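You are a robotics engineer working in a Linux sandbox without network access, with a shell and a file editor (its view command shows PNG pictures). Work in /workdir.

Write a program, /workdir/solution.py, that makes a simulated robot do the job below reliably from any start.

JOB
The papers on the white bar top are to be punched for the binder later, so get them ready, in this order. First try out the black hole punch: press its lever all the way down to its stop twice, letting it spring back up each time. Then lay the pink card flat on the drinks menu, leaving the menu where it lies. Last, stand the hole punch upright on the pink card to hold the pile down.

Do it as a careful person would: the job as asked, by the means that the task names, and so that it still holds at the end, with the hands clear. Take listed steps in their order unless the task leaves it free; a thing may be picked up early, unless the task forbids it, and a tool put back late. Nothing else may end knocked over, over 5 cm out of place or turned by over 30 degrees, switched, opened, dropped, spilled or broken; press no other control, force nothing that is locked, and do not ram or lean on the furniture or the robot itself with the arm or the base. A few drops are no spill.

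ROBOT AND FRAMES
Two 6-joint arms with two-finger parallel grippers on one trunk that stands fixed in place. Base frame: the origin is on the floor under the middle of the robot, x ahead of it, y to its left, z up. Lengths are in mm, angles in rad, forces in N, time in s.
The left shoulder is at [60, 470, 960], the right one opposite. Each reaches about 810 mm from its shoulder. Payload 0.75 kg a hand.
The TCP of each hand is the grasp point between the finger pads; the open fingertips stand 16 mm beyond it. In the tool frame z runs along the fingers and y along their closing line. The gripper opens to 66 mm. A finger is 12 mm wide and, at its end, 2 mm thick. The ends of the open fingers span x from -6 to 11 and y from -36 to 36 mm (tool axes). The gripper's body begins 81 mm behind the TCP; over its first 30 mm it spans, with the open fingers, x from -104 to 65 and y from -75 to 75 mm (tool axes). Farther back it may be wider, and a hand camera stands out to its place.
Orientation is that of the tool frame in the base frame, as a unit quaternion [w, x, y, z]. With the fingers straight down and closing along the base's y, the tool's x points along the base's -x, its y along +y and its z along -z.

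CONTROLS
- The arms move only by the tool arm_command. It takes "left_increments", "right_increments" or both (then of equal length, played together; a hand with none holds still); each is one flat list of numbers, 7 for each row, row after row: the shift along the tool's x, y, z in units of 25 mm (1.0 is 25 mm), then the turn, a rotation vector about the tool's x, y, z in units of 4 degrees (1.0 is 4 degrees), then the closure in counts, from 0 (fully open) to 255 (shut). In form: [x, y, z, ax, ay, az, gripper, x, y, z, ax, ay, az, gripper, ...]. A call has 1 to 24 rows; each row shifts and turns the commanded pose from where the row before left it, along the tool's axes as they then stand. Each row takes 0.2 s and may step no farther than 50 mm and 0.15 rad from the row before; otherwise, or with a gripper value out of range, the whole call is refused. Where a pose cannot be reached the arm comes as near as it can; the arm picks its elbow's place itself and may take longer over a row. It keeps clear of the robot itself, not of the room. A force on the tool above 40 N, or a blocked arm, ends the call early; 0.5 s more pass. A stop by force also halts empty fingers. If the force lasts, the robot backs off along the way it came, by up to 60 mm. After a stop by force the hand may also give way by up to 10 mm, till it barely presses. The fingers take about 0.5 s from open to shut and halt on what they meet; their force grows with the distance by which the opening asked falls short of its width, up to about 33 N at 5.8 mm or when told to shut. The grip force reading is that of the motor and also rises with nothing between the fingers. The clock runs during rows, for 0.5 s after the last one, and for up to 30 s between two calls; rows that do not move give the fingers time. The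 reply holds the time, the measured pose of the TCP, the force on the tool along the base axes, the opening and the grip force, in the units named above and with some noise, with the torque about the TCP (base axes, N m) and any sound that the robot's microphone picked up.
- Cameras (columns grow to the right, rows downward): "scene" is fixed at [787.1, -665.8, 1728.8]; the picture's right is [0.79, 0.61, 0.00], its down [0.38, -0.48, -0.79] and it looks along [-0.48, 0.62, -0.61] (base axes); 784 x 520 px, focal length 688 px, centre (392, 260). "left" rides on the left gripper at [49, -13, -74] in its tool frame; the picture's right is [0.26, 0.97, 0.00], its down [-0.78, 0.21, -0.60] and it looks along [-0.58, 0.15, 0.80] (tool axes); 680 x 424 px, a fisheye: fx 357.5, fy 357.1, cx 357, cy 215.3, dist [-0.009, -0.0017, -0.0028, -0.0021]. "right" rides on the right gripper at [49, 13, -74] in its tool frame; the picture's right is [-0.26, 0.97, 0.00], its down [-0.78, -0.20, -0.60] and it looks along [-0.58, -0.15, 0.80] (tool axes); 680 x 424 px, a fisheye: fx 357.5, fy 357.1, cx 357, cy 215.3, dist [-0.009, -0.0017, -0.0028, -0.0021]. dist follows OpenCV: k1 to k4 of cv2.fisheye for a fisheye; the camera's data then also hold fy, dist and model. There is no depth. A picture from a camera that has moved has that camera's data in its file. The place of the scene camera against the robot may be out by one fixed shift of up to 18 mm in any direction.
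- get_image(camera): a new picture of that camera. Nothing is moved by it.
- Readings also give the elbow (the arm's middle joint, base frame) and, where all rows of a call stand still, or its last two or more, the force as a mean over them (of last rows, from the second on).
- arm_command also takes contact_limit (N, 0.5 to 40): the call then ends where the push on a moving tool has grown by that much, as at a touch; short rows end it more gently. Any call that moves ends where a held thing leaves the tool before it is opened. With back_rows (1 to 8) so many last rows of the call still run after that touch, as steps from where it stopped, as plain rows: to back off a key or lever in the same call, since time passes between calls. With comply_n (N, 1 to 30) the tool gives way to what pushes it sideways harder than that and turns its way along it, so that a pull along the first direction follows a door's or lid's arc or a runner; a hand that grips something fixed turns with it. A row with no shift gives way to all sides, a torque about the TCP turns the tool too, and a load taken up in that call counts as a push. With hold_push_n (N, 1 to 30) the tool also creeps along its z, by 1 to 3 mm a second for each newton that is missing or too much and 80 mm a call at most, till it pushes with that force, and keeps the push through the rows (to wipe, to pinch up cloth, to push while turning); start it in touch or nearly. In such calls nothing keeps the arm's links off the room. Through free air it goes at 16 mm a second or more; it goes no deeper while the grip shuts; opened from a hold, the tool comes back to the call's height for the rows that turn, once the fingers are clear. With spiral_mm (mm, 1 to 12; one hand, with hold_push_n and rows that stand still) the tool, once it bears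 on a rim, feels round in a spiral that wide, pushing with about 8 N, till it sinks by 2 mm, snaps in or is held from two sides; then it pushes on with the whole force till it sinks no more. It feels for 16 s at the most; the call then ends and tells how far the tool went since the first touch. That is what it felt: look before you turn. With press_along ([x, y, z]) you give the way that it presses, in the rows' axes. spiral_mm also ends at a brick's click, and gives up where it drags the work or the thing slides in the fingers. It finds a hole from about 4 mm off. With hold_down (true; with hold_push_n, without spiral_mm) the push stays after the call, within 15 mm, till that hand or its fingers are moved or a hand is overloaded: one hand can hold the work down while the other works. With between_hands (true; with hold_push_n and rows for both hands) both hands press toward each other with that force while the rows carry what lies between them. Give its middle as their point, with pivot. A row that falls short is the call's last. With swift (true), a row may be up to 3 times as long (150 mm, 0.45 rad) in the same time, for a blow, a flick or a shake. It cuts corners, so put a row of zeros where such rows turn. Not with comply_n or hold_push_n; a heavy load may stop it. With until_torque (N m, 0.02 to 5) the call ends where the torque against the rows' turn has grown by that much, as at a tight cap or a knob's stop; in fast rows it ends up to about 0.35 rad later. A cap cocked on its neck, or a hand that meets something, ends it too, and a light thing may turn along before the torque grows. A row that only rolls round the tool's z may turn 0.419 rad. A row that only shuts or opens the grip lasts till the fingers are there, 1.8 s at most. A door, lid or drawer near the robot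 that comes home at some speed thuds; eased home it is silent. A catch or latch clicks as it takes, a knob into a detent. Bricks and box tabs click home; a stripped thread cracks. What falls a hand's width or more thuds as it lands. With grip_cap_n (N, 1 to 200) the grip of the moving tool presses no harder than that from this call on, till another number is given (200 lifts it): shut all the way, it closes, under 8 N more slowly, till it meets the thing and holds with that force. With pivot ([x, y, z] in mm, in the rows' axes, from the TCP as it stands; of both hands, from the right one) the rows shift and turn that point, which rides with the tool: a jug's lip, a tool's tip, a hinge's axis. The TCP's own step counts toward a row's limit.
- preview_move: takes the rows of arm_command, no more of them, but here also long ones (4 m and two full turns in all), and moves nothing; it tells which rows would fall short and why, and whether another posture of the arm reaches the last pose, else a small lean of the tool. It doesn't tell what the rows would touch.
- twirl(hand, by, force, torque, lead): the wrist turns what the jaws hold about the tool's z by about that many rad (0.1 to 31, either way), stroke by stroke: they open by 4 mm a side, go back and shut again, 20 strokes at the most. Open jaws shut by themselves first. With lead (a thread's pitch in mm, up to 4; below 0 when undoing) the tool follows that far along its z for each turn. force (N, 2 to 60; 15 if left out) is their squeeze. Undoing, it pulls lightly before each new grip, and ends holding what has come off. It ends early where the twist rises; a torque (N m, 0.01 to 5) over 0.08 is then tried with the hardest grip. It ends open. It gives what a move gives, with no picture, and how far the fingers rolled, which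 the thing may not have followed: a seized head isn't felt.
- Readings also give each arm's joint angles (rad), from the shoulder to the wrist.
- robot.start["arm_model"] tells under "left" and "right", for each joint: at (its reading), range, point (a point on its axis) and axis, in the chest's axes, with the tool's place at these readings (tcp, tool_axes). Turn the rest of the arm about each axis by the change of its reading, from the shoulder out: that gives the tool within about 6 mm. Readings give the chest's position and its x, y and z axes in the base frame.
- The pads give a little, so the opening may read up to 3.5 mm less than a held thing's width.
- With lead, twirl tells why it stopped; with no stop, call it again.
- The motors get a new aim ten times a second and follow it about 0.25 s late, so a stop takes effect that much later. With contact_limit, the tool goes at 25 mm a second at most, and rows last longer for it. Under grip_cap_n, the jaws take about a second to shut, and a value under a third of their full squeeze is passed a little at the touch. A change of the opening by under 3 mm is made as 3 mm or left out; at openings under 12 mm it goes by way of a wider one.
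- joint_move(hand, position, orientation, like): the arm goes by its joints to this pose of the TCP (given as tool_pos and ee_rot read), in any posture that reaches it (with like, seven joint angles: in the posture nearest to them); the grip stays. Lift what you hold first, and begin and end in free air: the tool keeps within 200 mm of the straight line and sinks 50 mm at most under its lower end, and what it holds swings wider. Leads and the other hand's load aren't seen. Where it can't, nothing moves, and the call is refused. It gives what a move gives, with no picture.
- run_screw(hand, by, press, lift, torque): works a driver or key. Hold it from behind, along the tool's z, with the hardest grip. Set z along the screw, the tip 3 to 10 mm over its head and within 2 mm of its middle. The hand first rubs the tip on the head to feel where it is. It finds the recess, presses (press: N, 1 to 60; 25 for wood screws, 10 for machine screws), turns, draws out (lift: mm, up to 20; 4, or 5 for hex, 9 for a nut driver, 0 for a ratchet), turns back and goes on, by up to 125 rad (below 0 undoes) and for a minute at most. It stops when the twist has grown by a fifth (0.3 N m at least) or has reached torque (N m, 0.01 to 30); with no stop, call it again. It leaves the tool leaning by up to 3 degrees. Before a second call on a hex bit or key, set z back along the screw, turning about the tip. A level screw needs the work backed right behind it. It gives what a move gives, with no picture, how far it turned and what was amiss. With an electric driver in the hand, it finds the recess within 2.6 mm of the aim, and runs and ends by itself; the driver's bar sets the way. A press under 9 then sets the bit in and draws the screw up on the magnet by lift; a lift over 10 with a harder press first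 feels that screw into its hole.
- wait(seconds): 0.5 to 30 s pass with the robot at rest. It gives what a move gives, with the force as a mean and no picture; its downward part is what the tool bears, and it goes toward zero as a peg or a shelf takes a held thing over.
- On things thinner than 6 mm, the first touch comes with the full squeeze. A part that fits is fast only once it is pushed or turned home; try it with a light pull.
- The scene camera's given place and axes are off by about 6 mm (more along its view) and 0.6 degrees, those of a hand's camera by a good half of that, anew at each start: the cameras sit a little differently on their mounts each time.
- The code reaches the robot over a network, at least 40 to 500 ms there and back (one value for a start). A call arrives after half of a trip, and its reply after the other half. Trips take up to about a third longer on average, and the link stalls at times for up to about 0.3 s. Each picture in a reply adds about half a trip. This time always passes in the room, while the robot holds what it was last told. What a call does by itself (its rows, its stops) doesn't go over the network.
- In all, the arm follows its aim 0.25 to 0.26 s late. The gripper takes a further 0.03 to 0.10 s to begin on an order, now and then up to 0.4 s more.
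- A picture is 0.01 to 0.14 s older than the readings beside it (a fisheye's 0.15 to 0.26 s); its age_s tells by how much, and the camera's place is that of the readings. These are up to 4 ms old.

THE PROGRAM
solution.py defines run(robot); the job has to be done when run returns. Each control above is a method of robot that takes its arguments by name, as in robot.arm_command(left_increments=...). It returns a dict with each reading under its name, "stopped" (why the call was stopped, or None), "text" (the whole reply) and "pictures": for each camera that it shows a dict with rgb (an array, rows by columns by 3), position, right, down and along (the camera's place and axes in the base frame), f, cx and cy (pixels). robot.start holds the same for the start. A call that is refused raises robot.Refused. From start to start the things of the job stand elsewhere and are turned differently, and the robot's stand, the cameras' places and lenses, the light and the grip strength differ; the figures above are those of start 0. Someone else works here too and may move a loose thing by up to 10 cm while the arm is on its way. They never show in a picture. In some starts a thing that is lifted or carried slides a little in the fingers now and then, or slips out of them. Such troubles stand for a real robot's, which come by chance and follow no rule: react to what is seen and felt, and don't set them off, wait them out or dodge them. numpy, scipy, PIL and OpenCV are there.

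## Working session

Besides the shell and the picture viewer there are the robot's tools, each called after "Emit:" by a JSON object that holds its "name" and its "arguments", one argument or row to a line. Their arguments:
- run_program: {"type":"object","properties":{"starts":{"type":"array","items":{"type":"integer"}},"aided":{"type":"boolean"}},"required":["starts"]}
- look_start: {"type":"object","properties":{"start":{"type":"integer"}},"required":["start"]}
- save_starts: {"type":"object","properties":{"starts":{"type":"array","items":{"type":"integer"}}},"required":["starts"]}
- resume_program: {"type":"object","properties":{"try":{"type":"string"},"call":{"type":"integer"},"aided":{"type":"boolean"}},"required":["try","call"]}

Start 0 reads:
time_s: 0.0
left_tool_pos: [300.4, 470.4, 1158.1]
left_ee_rot: [-0.004, 0.002, 1.0, 0.001]
left_ft_force: [0.7, -0.6, 0.2]
left_moment: [-0.02, 0.06, 0.02]
left_width: 65.9
left_grasp_force: 0.0
left_joint angles: [0.002, -0.337, 0.0, 1.585, -0.002, 1.901, -0.003]
left_elbow: [17.2, 469.9, 1263.0]
right_tool_pos: [300.8, -470.0, 1158.1]
right_ee_rot: [-0.003, 0.001, 1.0, 0.001]
right_ft_force: [0.0, -0.1, 1.2]
right_moment: [0.0, 0.04, 0.0]
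right_width: 65.9
right_grasp_force: 0.1
right_joint angles: [-0.002, -0.335, 0.0, 1.583, 0.002, 1.901, 0.0]
right_elbow: [17.9, -470.0, 1263.0]
chest position: [-0.1, -0.1, 959.9]
chest axes: [[1.0, 0.0, 0.0], [0.0, 1.0, 0.0], [0.0, 0.0, 1.0]]
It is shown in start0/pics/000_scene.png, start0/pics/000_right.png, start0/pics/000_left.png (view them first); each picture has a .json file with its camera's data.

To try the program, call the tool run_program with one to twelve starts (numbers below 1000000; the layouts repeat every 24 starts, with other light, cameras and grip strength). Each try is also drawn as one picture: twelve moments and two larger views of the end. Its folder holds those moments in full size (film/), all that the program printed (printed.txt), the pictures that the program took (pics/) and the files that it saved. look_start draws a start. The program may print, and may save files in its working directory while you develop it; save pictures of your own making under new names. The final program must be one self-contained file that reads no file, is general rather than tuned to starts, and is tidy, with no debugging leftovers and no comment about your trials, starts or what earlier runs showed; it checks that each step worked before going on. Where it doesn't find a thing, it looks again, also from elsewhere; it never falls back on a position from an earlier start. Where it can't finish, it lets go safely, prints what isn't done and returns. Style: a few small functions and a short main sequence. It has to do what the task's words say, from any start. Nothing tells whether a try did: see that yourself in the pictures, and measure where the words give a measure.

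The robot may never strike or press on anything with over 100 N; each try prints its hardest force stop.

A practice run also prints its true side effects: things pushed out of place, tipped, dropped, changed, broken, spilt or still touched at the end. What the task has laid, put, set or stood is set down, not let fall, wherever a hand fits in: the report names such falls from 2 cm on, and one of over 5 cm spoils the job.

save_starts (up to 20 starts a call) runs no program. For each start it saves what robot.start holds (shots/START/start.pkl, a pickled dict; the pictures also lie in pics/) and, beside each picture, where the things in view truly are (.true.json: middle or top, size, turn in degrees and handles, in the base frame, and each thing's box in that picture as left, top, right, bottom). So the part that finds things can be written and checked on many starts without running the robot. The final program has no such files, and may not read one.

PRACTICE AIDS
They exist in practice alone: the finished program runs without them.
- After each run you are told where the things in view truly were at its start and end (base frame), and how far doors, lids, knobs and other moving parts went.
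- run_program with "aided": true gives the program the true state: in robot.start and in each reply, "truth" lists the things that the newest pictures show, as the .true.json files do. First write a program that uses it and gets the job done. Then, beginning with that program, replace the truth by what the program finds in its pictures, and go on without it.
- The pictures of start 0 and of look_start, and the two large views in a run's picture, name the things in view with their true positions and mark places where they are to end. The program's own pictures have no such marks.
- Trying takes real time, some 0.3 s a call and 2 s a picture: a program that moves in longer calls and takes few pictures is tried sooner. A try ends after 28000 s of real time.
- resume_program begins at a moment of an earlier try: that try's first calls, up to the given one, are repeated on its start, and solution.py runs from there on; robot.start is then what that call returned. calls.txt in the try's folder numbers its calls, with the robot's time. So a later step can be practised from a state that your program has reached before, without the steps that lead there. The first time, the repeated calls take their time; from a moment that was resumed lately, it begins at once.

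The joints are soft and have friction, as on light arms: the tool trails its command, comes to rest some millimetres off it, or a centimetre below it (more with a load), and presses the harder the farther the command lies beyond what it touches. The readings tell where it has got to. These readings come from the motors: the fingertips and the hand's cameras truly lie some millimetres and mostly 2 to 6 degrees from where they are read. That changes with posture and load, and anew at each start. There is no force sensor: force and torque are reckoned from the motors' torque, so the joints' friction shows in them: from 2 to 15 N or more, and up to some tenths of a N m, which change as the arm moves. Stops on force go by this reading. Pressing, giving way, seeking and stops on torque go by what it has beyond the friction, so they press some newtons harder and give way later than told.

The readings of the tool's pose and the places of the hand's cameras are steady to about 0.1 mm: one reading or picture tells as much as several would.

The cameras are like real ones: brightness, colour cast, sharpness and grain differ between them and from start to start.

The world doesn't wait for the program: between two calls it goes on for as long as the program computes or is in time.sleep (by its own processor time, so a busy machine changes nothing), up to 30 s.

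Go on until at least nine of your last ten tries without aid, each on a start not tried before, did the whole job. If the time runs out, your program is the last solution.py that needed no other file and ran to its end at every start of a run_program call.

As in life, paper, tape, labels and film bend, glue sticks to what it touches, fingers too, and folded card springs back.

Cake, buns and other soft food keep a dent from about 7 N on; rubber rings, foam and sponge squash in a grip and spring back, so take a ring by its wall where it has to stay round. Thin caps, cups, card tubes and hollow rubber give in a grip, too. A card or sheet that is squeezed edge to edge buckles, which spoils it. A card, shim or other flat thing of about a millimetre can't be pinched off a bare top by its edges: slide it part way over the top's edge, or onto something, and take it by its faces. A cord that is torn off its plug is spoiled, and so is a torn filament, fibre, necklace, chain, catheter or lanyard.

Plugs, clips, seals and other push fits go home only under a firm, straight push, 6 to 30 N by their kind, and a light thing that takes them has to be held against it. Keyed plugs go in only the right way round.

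```bash
cd /workdir; ls -laR . | head -50; cat start0/pics/*.json; nproc; free -g; python3 -c "import cv2, scipy, numpy, sys; print(cv2.__version__, scipy.__version__, numpy.__version__, sys.version)"
```

```text
.:
total 16
drwxr-xr-x  4 agent agent 4096 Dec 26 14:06 .
drwxr-xr-x 22 root  root  4096 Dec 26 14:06 ..
drwxr-xr-x  2 agent agent 4096 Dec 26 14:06 pics
drwxr-xr-x  3 agent agent 4096 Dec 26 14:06 start0

./pics:
total 8
drwxr-xr-x 2 agent agent 4096 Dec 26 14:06 .
drwxr-xr-x 4 agent agent 4096 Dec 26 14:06 ..

./start0:
total 12
drwxr-xr-x 3 agent agent 4096 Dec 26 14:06 .
drwxr-xr-x 4 agent agent 4096 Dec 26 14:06 ..
drwxr-xr-x 2 agent agent 4096 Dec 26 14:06 pics

./start0/pics:
total 1176
drwxr-xr-x 2 agent agent   4096 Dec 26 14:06 .
drwxr-xr-x 3 agent agent   4096 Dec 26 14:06 ..
-rw-r--r-- 1 agent agent    274 Jan  1  1970 000_left.json
-rw-r--r-- 1 agent agent 282409 Jan  1  1970 000_left.png
-rw-r--r-- 1 agent agent    274 Jan  1  1970 000_right.json
-rw-r--r-- 1 agent agent 359382 Jan  1  1970 000_right.png
-rw-r--r-- 1 agent agent    195 Jan  1  1970 000_scene.json
-rw-r--r-- 1 agent agent 538098 Jan  1  1970 000_scene.png
{"position": [252.5, 457.6, 1232.9], "right": [-0.2525, 0.9676, 0.0034], "down": [0.7802, 0.2015, 0.5923], "along": [0.5724, 0.1522, -0.8058], "f": 357.5, "cx": 357.0, "cy": 215.3, "fy": 357.1, "dist": [-0.009, -0.0017, -0.0028, -0.0021], "model": "fisheye", "age_s": 0.196}{"position": [252.8, -457.2, 1232.8], "right": [0.2579, 0.9661, 0.0003], "down": [0.7786, -0.208, 0.592], "along": [0.5721, -0.1525, -0.8059], "f": 357.5, "cx": 357.0, "cy": 215.3, "fy": 357.1, "dist": [-0.009, -0.0017, -0.0028, -0.0021], "model": "fisheye", "age_s": 0.215}{"position": [787.1, -665.8, 1728.8], "right": [0.7901, 0.613, 0.0], "down": [0.3757, -0.4842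, -0.7902], "along": [-0.4844, 0.6243, -0.6129], "f": 688.5, "cx": 392.0, "cy": 260.0, "age_s": 0.104}2
               total        used        free      shared  buff/cache   available
Mem:               3           0           3           0           0           3
Swap:              0           0           0
4.12.0 1.16.1 2.3.5 3.13.15 (main, Aug  5 2026, 12:25:43) [GCC 15.3.0]
```

View /workdir/start0/pics/000_scene.png

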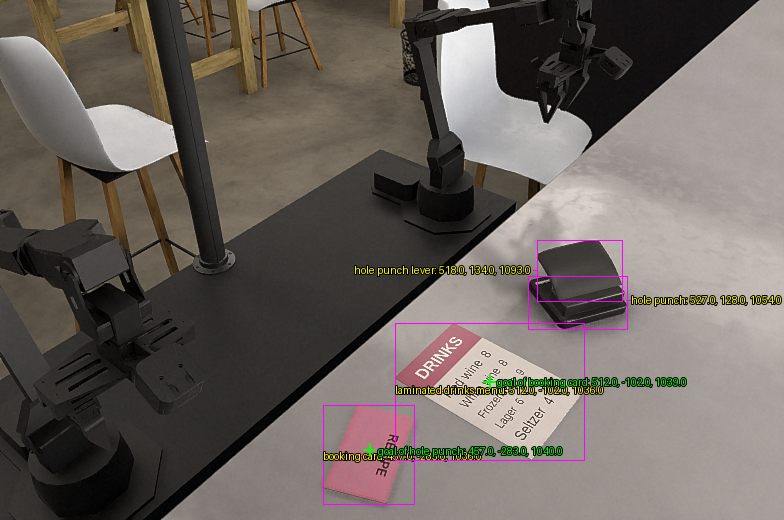

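View /workdir/start0/pics/000_right.png

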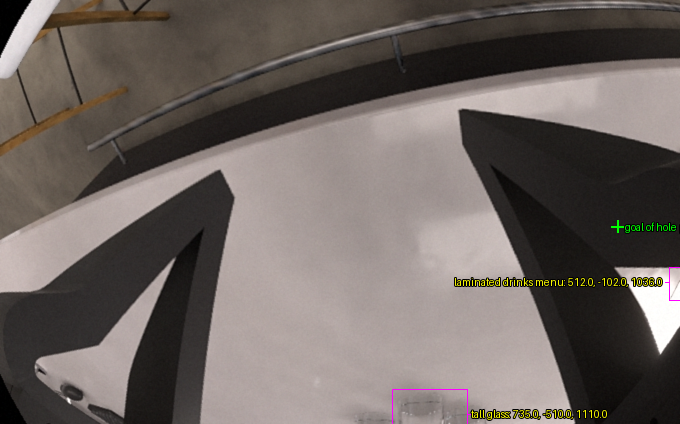

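View /workdir/start0/pics/000_left.png

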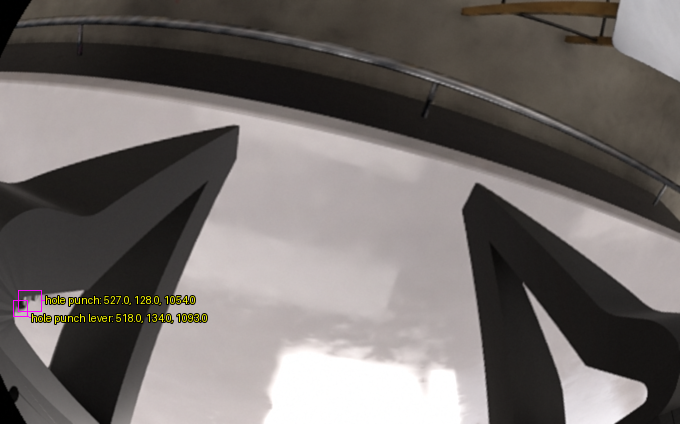

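Emit:
{"name": "save_starts", "arguments": {
  "starts": [0,1,2,3,4,5,6,7,8,9,10,11,12,13,14,15,16,17,18,19]
}}

```text
shots/0: start.pkl, pics/000_scene.true.json, pics/000_right.true.json, pics/000_left.true.json
shots/1: start.pkl, pics/000_scene.true.json, pics/000_right.true.json, pics/000_left.true.json
shots/2: start.pkl, pics/000_scene.true.json, pics/000_right.true.json, pics/000_left.true.json
shots/3: start.pkl, pics/000_scene.true.json, pics/000_right.true.json, pics/000_left.true.json
shots/4: start.pkl, pics/000_scene.true.json, pics/000_right.true.json, pics/000_left.true.json
shots/5: start.pkl, pics/000_scene.true.json, pics/000_right.true.json, pics/000_left.true.json
shots/6: start.pkl, pics/000_scene.true.json, pics/000_right.true.json, pics/000_left.true.json
shots/7: start.pkl, pics/000_scene.true.json, pics/000_right.true.json, pics/000_left.true.json
shots/8: start.pkl, pics/000_scene.true.json, pics/000_right.true.json, pics/000_left.true.json
shots/9: start.pkl, pics/000_scene.true.json, pics/000_right.true.json, pics/000_left.true.json
shots/10: start.pkl, pics/000_scene.true.json, pics/000_right.true.json, pics/000_left.true.json
shots/11: start.pkl, pics/000_scene.true.json, pics/000_right.true.json, pics/000_left.true.json
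shots/12: start.pkl, pics/000_scene.true.json, pics/000_right.true.json, pics/000_left.true.json
shots/13: start.pkl, pics/000_scene.true.json, pics/000_right.true.json, pics/000_left.true.json
shots/14: start.pkl, pics/000_scene.true.json, pics/000_right.true.json, pics/000_left.true.json
shots/15: start.pkl, pics/000_scene.true.json, pics/000_right.true.json, pics/000_left.true.json
shots/16: start.pkl, pics/000_scene.true.json, pics/000_right.true.json, pics/000_left.true.json
shots/17: start.pkl, pics/000_scene.true.json, pics/000_right.true.json, pics/000_left.true.json
shots/18: start.pkl, pics/000_scene.true.json, pics/000_right.true.json, pics/000_left.true.json
shots/19: start.pkl, pics/000_scene.true.json, pics/000_right.true.json, pics/000_left.true.json
```

```bash
cd /workdir; ls -R shots/0; cat shots/0/pics/*.true.json; python3 -c "
import pickle
s=pickle.load(open('shots/0/start.pkl','rb'))
for k,v in s.items():
    if k=='pictures':
        for c,p in v.items(): print(c,{a:(b if a!='rgb' else b.shape) for a,b in p.items()})
    else: print(k,':',v)
"
```

```text
shots/0:
pics
start.pkl

shots/0/pics:
000_left.json
000_left.png
000_left.true.json
000_right.json
000_right.png
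000_right.true.json
000_scene.json
000_scene.png
000_scene.true.json
{"time_s": 0.0, "things": [{"name": "hole punch lever", "centre": [518.0, 134.0, 1093.0], "handles": [[496.0, 148.0, 1107.0]], "moves": "turns", "axis": [-0.53, -0.85, 0.0], "pivot": [551.0, 113.0, 1069.0], "now": -0.0, "shut_open": [0.0, 16.0], "box": [13, 300, 27, 316]}, {"name": "booking card", "centre": [457.0, -283.0, 1036.0], "size": [127.0, 76.0, 2.0], "yaw": -68.0, "tilt": 0, "foot_top_z": [1035.0, 1037.0]}, {"name": "laminated drinks menu", "centre": [512.0, -102.0, 1036.0], "size": [140.0, 210.0, 1.0], "yaw": 89.0, "tilt": 0, "foot_top_z": [1035.0, 1036.0]}, {"name": "hole punch", "centre": [527.0, 128.0, 1054.0], "size": [115.0, 105.0, 38.0], "yaw": -122.0, "tilt": 0, "foot_top_z": [1035.0, 1073.0], "box": [18, 290, 41, 311]}, {"name": "tall glass", "centre": [735.0, -510.0, 1110.0], "size": [64.0, 62.0, 150.0], "yaw": 180.0, "tilt": 0, "foot_top_z": [1035.0, 1185.0]}]}{"time_s": 0.0, "things": [{"name": "hole punch lever", "centre": [518.0, 134.0, 1093.0], "handles": [[496.0, 148.0, 1107.0]], "moves": "turns", "axis": [-0.53, -0.85, 0.0], "pivot": [551.0, 113.0, 1069.0], "now": -0.0, "shut_open": [0.0, 16.0]}, {"name": "booking card", "centre": [457.0, -283.0, 1036.0], "size": [127.0, 76.0, 2.0], "yaw": -68.0, "tilt": 0, "foot_top_z": [1035.0, 1037.0]}, {"name": "laminated drinks menu", "centre": [512.0, -102.0, 1036.0], "size": [140.0, 210.0, 1.0], "yaw": 89.0, "tilt": 0, "foot_top_z": [1035.0, 1036.0], "box": [669, 267, 698, 300]}, {"name": "hole punch", "centre": [527.0, 128.0, 1054.0], "size": [115.0, 105.0, 38.0], "yaw": -122.0, "tilt": 0, "foot_top_z": [1035.0, 1073.0]}, {"name": "tall glass", "centre": [735.0, -510.0, 1110.0], "size": [64.0, 62.0, 150.0], "yaw": 180.0, "tilt": 0, "foot_top_z":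 [1035.0, 1185.0], "box": [392, 389, 467, 508]}]}{"time_s": 0.0, "things": [{"name": "hole punch lever", "centre": [518.0, 134.0, 1093.0], "handles": [[496.0, 148.0, 1107.0]], "moves": "turns", "axis": [-0.53, -0.85, 0.0], "pivot": [551.0, 113.0, 1069.0], "now": -0.0, "shut_open": [0.0, 16.0], "box": [537, 240, 622, 301]}, {"name": "booking card", "centre": [457.0, -283.0, 1036.0], "size": [127.0, 76.0, 2.0], "yaw": -68.0, "tilt": 0, "foot_top_z": [1035.0, 1037.0], "box": [323, 405, 414, 504]}, {"name": "laminated drinks menu", "centre": [512.0, -102.0, 1036.0], "size": [140.0, 210.0, 1.0], "yaw": 89.0, "tilt": 0, "foot_top_z": [1035.0, 1036.0], "box": [395, 323, 584, 460]}, {"name": "hole punch", "centre": [527.0, 128.0, 1054.0], "size": [115.0, 105.0, 38.0], "yaw": -122.0, "tilt": 0, "foot_top_z": [1035.0, 1073.0], "box": [528, 276, 627, 329]}, {"name": "tall glass", "centre": [735.0, -510.0, 1110.0], "size": [64.0, 62.0, 150.0], "yaw": 180.0, "tilt": 0, "foot_top_z": [1035.0, 1185.0]}]}stopped : None
text : time_s: 0.0
left_tool_pos: [300.4, 470.4, 1158.1]
left_ee_rot: [-0.004, 0.002, 1.0, 0.001]
left_ft_force: [0.7, -0.6, 0.2]
left_moment: [-0.02, 0.06, 0.02]
left_width: 65.9
left_grasp_force: 0.0
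left_joint angles: [0.002, -0.337, 0.0, 1.585, -0.002, 1.901, -0.003]
left_elbow: [17.2, 469.9, 1263.0]
right_tool_pos: [300.8, -470.0, 1158.1]
right_ee_rot: [-0.003, 0.001, 1.0, 0.001]
right_ft_force: [0.0, -0.1, 1.2]
right_moment: [0.0, 0.04, 0.0]
right_width: 65.9
right_grasp_force: 0.1
right_joint angles: [-0.002, -0.335, 0.0, 1.583, 0.002, 1.901, 0.0]
right_elbow: [17.9, -470.0, 1263.0]
chest position: [-0.1, -0.1, 959.9]
chest axes: [[1.0, 0.0, 0.0], [0.0, 1.0, 0.0], [0.0, 0.0, 1.0]]
time_s : 0.0
left_tool_pos : [300.4, 470.4, 1158.1]
left_ee_rot : [-0.004, 0.002, 1.0, 0.001]
left_ft_force : [0.7, -0.6, 0.2]
left_moment : [-0.02, 0.06, 0.02]
left_width : 65.9
left_grasp_force : 0.0
left_joint angles : [0.002, -0.337, 0.0, 1.585, -0.002, 1.901, -0.003]
left_elbow : [17.2, 469.9, 1263.0]
right_tool_pos : [300.8, -470.0, 1158.1]
right_ee_rot : [-0.003, 0.001, 1.0, 0.001]
right_ft_force : [0.0, -0.1, 1.2]
right_moment : [0.0, 0.04, 0.0]
right_width : 65.9
right_grasp_force : 0.1
right_joint angles : [-0.002, -0.335, 0.0, 1.583, 0.002, 1.901, 0.0]
right_elbow : [17.9, -470.0, 1263.0]
chest position : [-0.1, -0.1, 959.9]
chest axes : [[1.0, 0.0, 0.0], [0.0, 1.0, 0.0], [0.0, 0.0, 1.0]]
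scene {'position': array([ 787.1, -665.8, 1728.8]), 'right': array([0.7901, 0.613 , 0.    ]), 'down': array([ 0.3757, -0.4842, -0.7902]), 'along': array([-0.4844,  0.6243, -0.6129]), 'f': 688.5, 'cx': 392.0, 'cy': 260.0, 'age_s': 0.104, 'rgb': (520, 784, 3)}
right {'position': array([ 252.8, -457.2, 1232.8]), 'right': array([2.579e-01, 9.661e-01, 3.000e-04]), 'down': array([ 0.7786, -0.208 ,  0.592 ]), 'along': array([ 0.5721, -0.1525, -0.8059]), 'f': 357.5, 'cx': 357.0, 'cy': 215.3, 'fy': 357.1, 'dist': array([-0.009 , -0.0017, -0.0028, -0.0021]), 'model': 'fisheye', 'age_s': 0.215, 'rgb': (424, 680, 3)}
left {'position': array([ 252.5,  457.6, 1232.9]), 'right': array([-0.2525,  0.9676,  0.0034]), 'down': array([0.7802, 0.2015, 0.5923]), 'along': array([ 0.5724,  0.1522, -0.8058]), 'f': 357.5, 'cx': 357.0, 'cy': 215.3, 'fy': 357.1, 'dist': array([-0.009 , -0.0017, -0.0028, -0.0021]), 'model': 'fisheye', 'age_s': 0.196, 'rgb': (424, 680, 3)}
arm_model : {'left': {'at': [0.00105, -0.3365, 0.0, 1.58528, -0.00227, 1.90049, -0.00349], 'range': [[-3.05433, 3.05433], [-1.81514, 1.22173], [0.0, 0.0], [0.03491, 3.10669], [-3.05433, 3.05433], [-1.8326, 2.19911], [-3.05433, 3.05433]], 'point': [[60.0, 470.0, -48.1], [60.0, 470.0, 0.0], [60.0, 470.0, 0.0], [17.1, 470.0, 302.8], [206.9, 469.9, 366.1], [301.7, 469.8, 397.8], [300.9, 470.0, 293.1]], 'axis': [[0.0, 0.0, -1.0], [0.001, 1.0, 0.0], [0.0, 0.0, 0.0], [0.001, 1.0, 0.0], [-0.9486, 0.0009, -0.3165], [0.0003, 1.0, 0.0022], [0.0076, -0.0022, 1.0]], 'slides': [False, False, False, False, False, False, False], 'tcp': [300.3, 470.2, 198.1], 'tool_axes': [[-1.0, 0.0029, 0.0068], [0.0029, 1.0, 0.0021], [-0.0068, 0.0022, -1.0]]}, 'right': {'at': [-0.00192, -0.33528, 0.0, 1.58371, 0.00175, 1.90014, -0.00087], 'range': [[-3.05433, 3.05433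], [-1.81514, 1.22173], [0.0, 0.0], [0.03491, 3.10669], [-3.05433, 3.05433], [-1.8326, 2.19911], [-3.05433, 3.05433]], 'point': [[60.0, -470.0, -48.0], [60.0, -470.0, 0.0], [60.0, -470.0, 0.0], [17.5, -469.9, 302.9], [207.2, -470.3, 366.2], [302.1, -470.5, 397.9], [301.3, -470.3, 293.2]], 'axis': [[0.0, 0.0, 1.0], [0.0019, 1.0, 0.0], [0.0, 0.0, 0.0], [0.0019, 1.0, 0.0], [0.9485, -0.0018, 0.3168], [0.0014, 1.0, 0.0016], [-0.007, 0.0016, -1.0]], 'slides': [False, False, False, False, False, False, False], 'tcp': [300.8, -470.1, 198.2], 'tool_axes': [[-1.0, 0.0013, 0.0062], [0.0013, 1.0, 0.0016], [-0.0062, 0.0016, -1.0]]}}
```

Emit:
{"name": "save_starts", "arguments": {
  "starts": [20,21,22,23,24,25,26,27,28,29,30,31,32,33,34,35,36,37,38,39]
}}

```text
shots/20: start.pkl, pics/000_scene.true.json, pics/000_right.true.json, pics/000_left.true.json
shots/21: start.pkl, pics/000_scene.true.json, pics/000_right.true.json, pics/000_left.true.json
shots/22: start.pkl, pics/000_scene.true.json, pics/000_right.true.json, pics/000_left.true.json
shots/23: start.pkl, pics/000_scene.true.json, pics/000_right.true.json, pics/000_left.true.json
shots/24: start.pkl, pics/000_scene.true.json, pics/000_right.true.json, pics/000_left.true.json
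shots/25: start.pkl, pics/000_scene.true.json, pics/000_right.true.json, pics/000_left.true.json
shots/26: start.pkl, pics/000_scene.true.json, pics/000_right.true.json, pics/000_left.true.json
shots/27: start.pkl, pics/000_scene.true.json, pics/000_right.true.json, pics/000_left.true.json
shots/28: start.pkl, pics/000_scene.true.json, pics/000_right.true.json, pics/000_left.true.json
shots/29: start.pkl, pics/000_scene.true.json, pics/000_right.true.json, pics/000_left.true.json
shots/30: start.pkl, pics/000_scene.true.json, pics/000_right.true.json, pics/000_left.true.json
shots/31: start.pkl, pics/000_scene.true.json, pics/000_right.true.json, pics/000_left.true.json
shots/32: start.pkl, pics/000_scene.true.json, pics/000_right.true.json, pics/000_left.true.json
shots/33: start.pkl, pics/000_scene.true.json, pics/000_right.true.json, pics/000_left.true.json
shots/34: start.pkl, pics/000_scene.true.json, pics/000_right.true.json, pics/000_left.true.json
shots/35: start.pkl, pics/000_scene.true.json, pics/000_right.true.json, pics/000_left.true.json
shots/36: start.pkl, pics/000_scene.true.json, pics/000_right.true.json, pics/000_left.true.json
shots/37: start.pkl, pics/000_scene.true.json, pics/000_right.true.json, pics/000_left.true.json
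shots/38: start.pkl, pics/000_scene.true.json, pics/000_right.true.json, pics/000_left.true.json
shots/39: start.pkl, pics/000_scene.true.json, pics/000_right.true.json, pics/000_left.true.json
```

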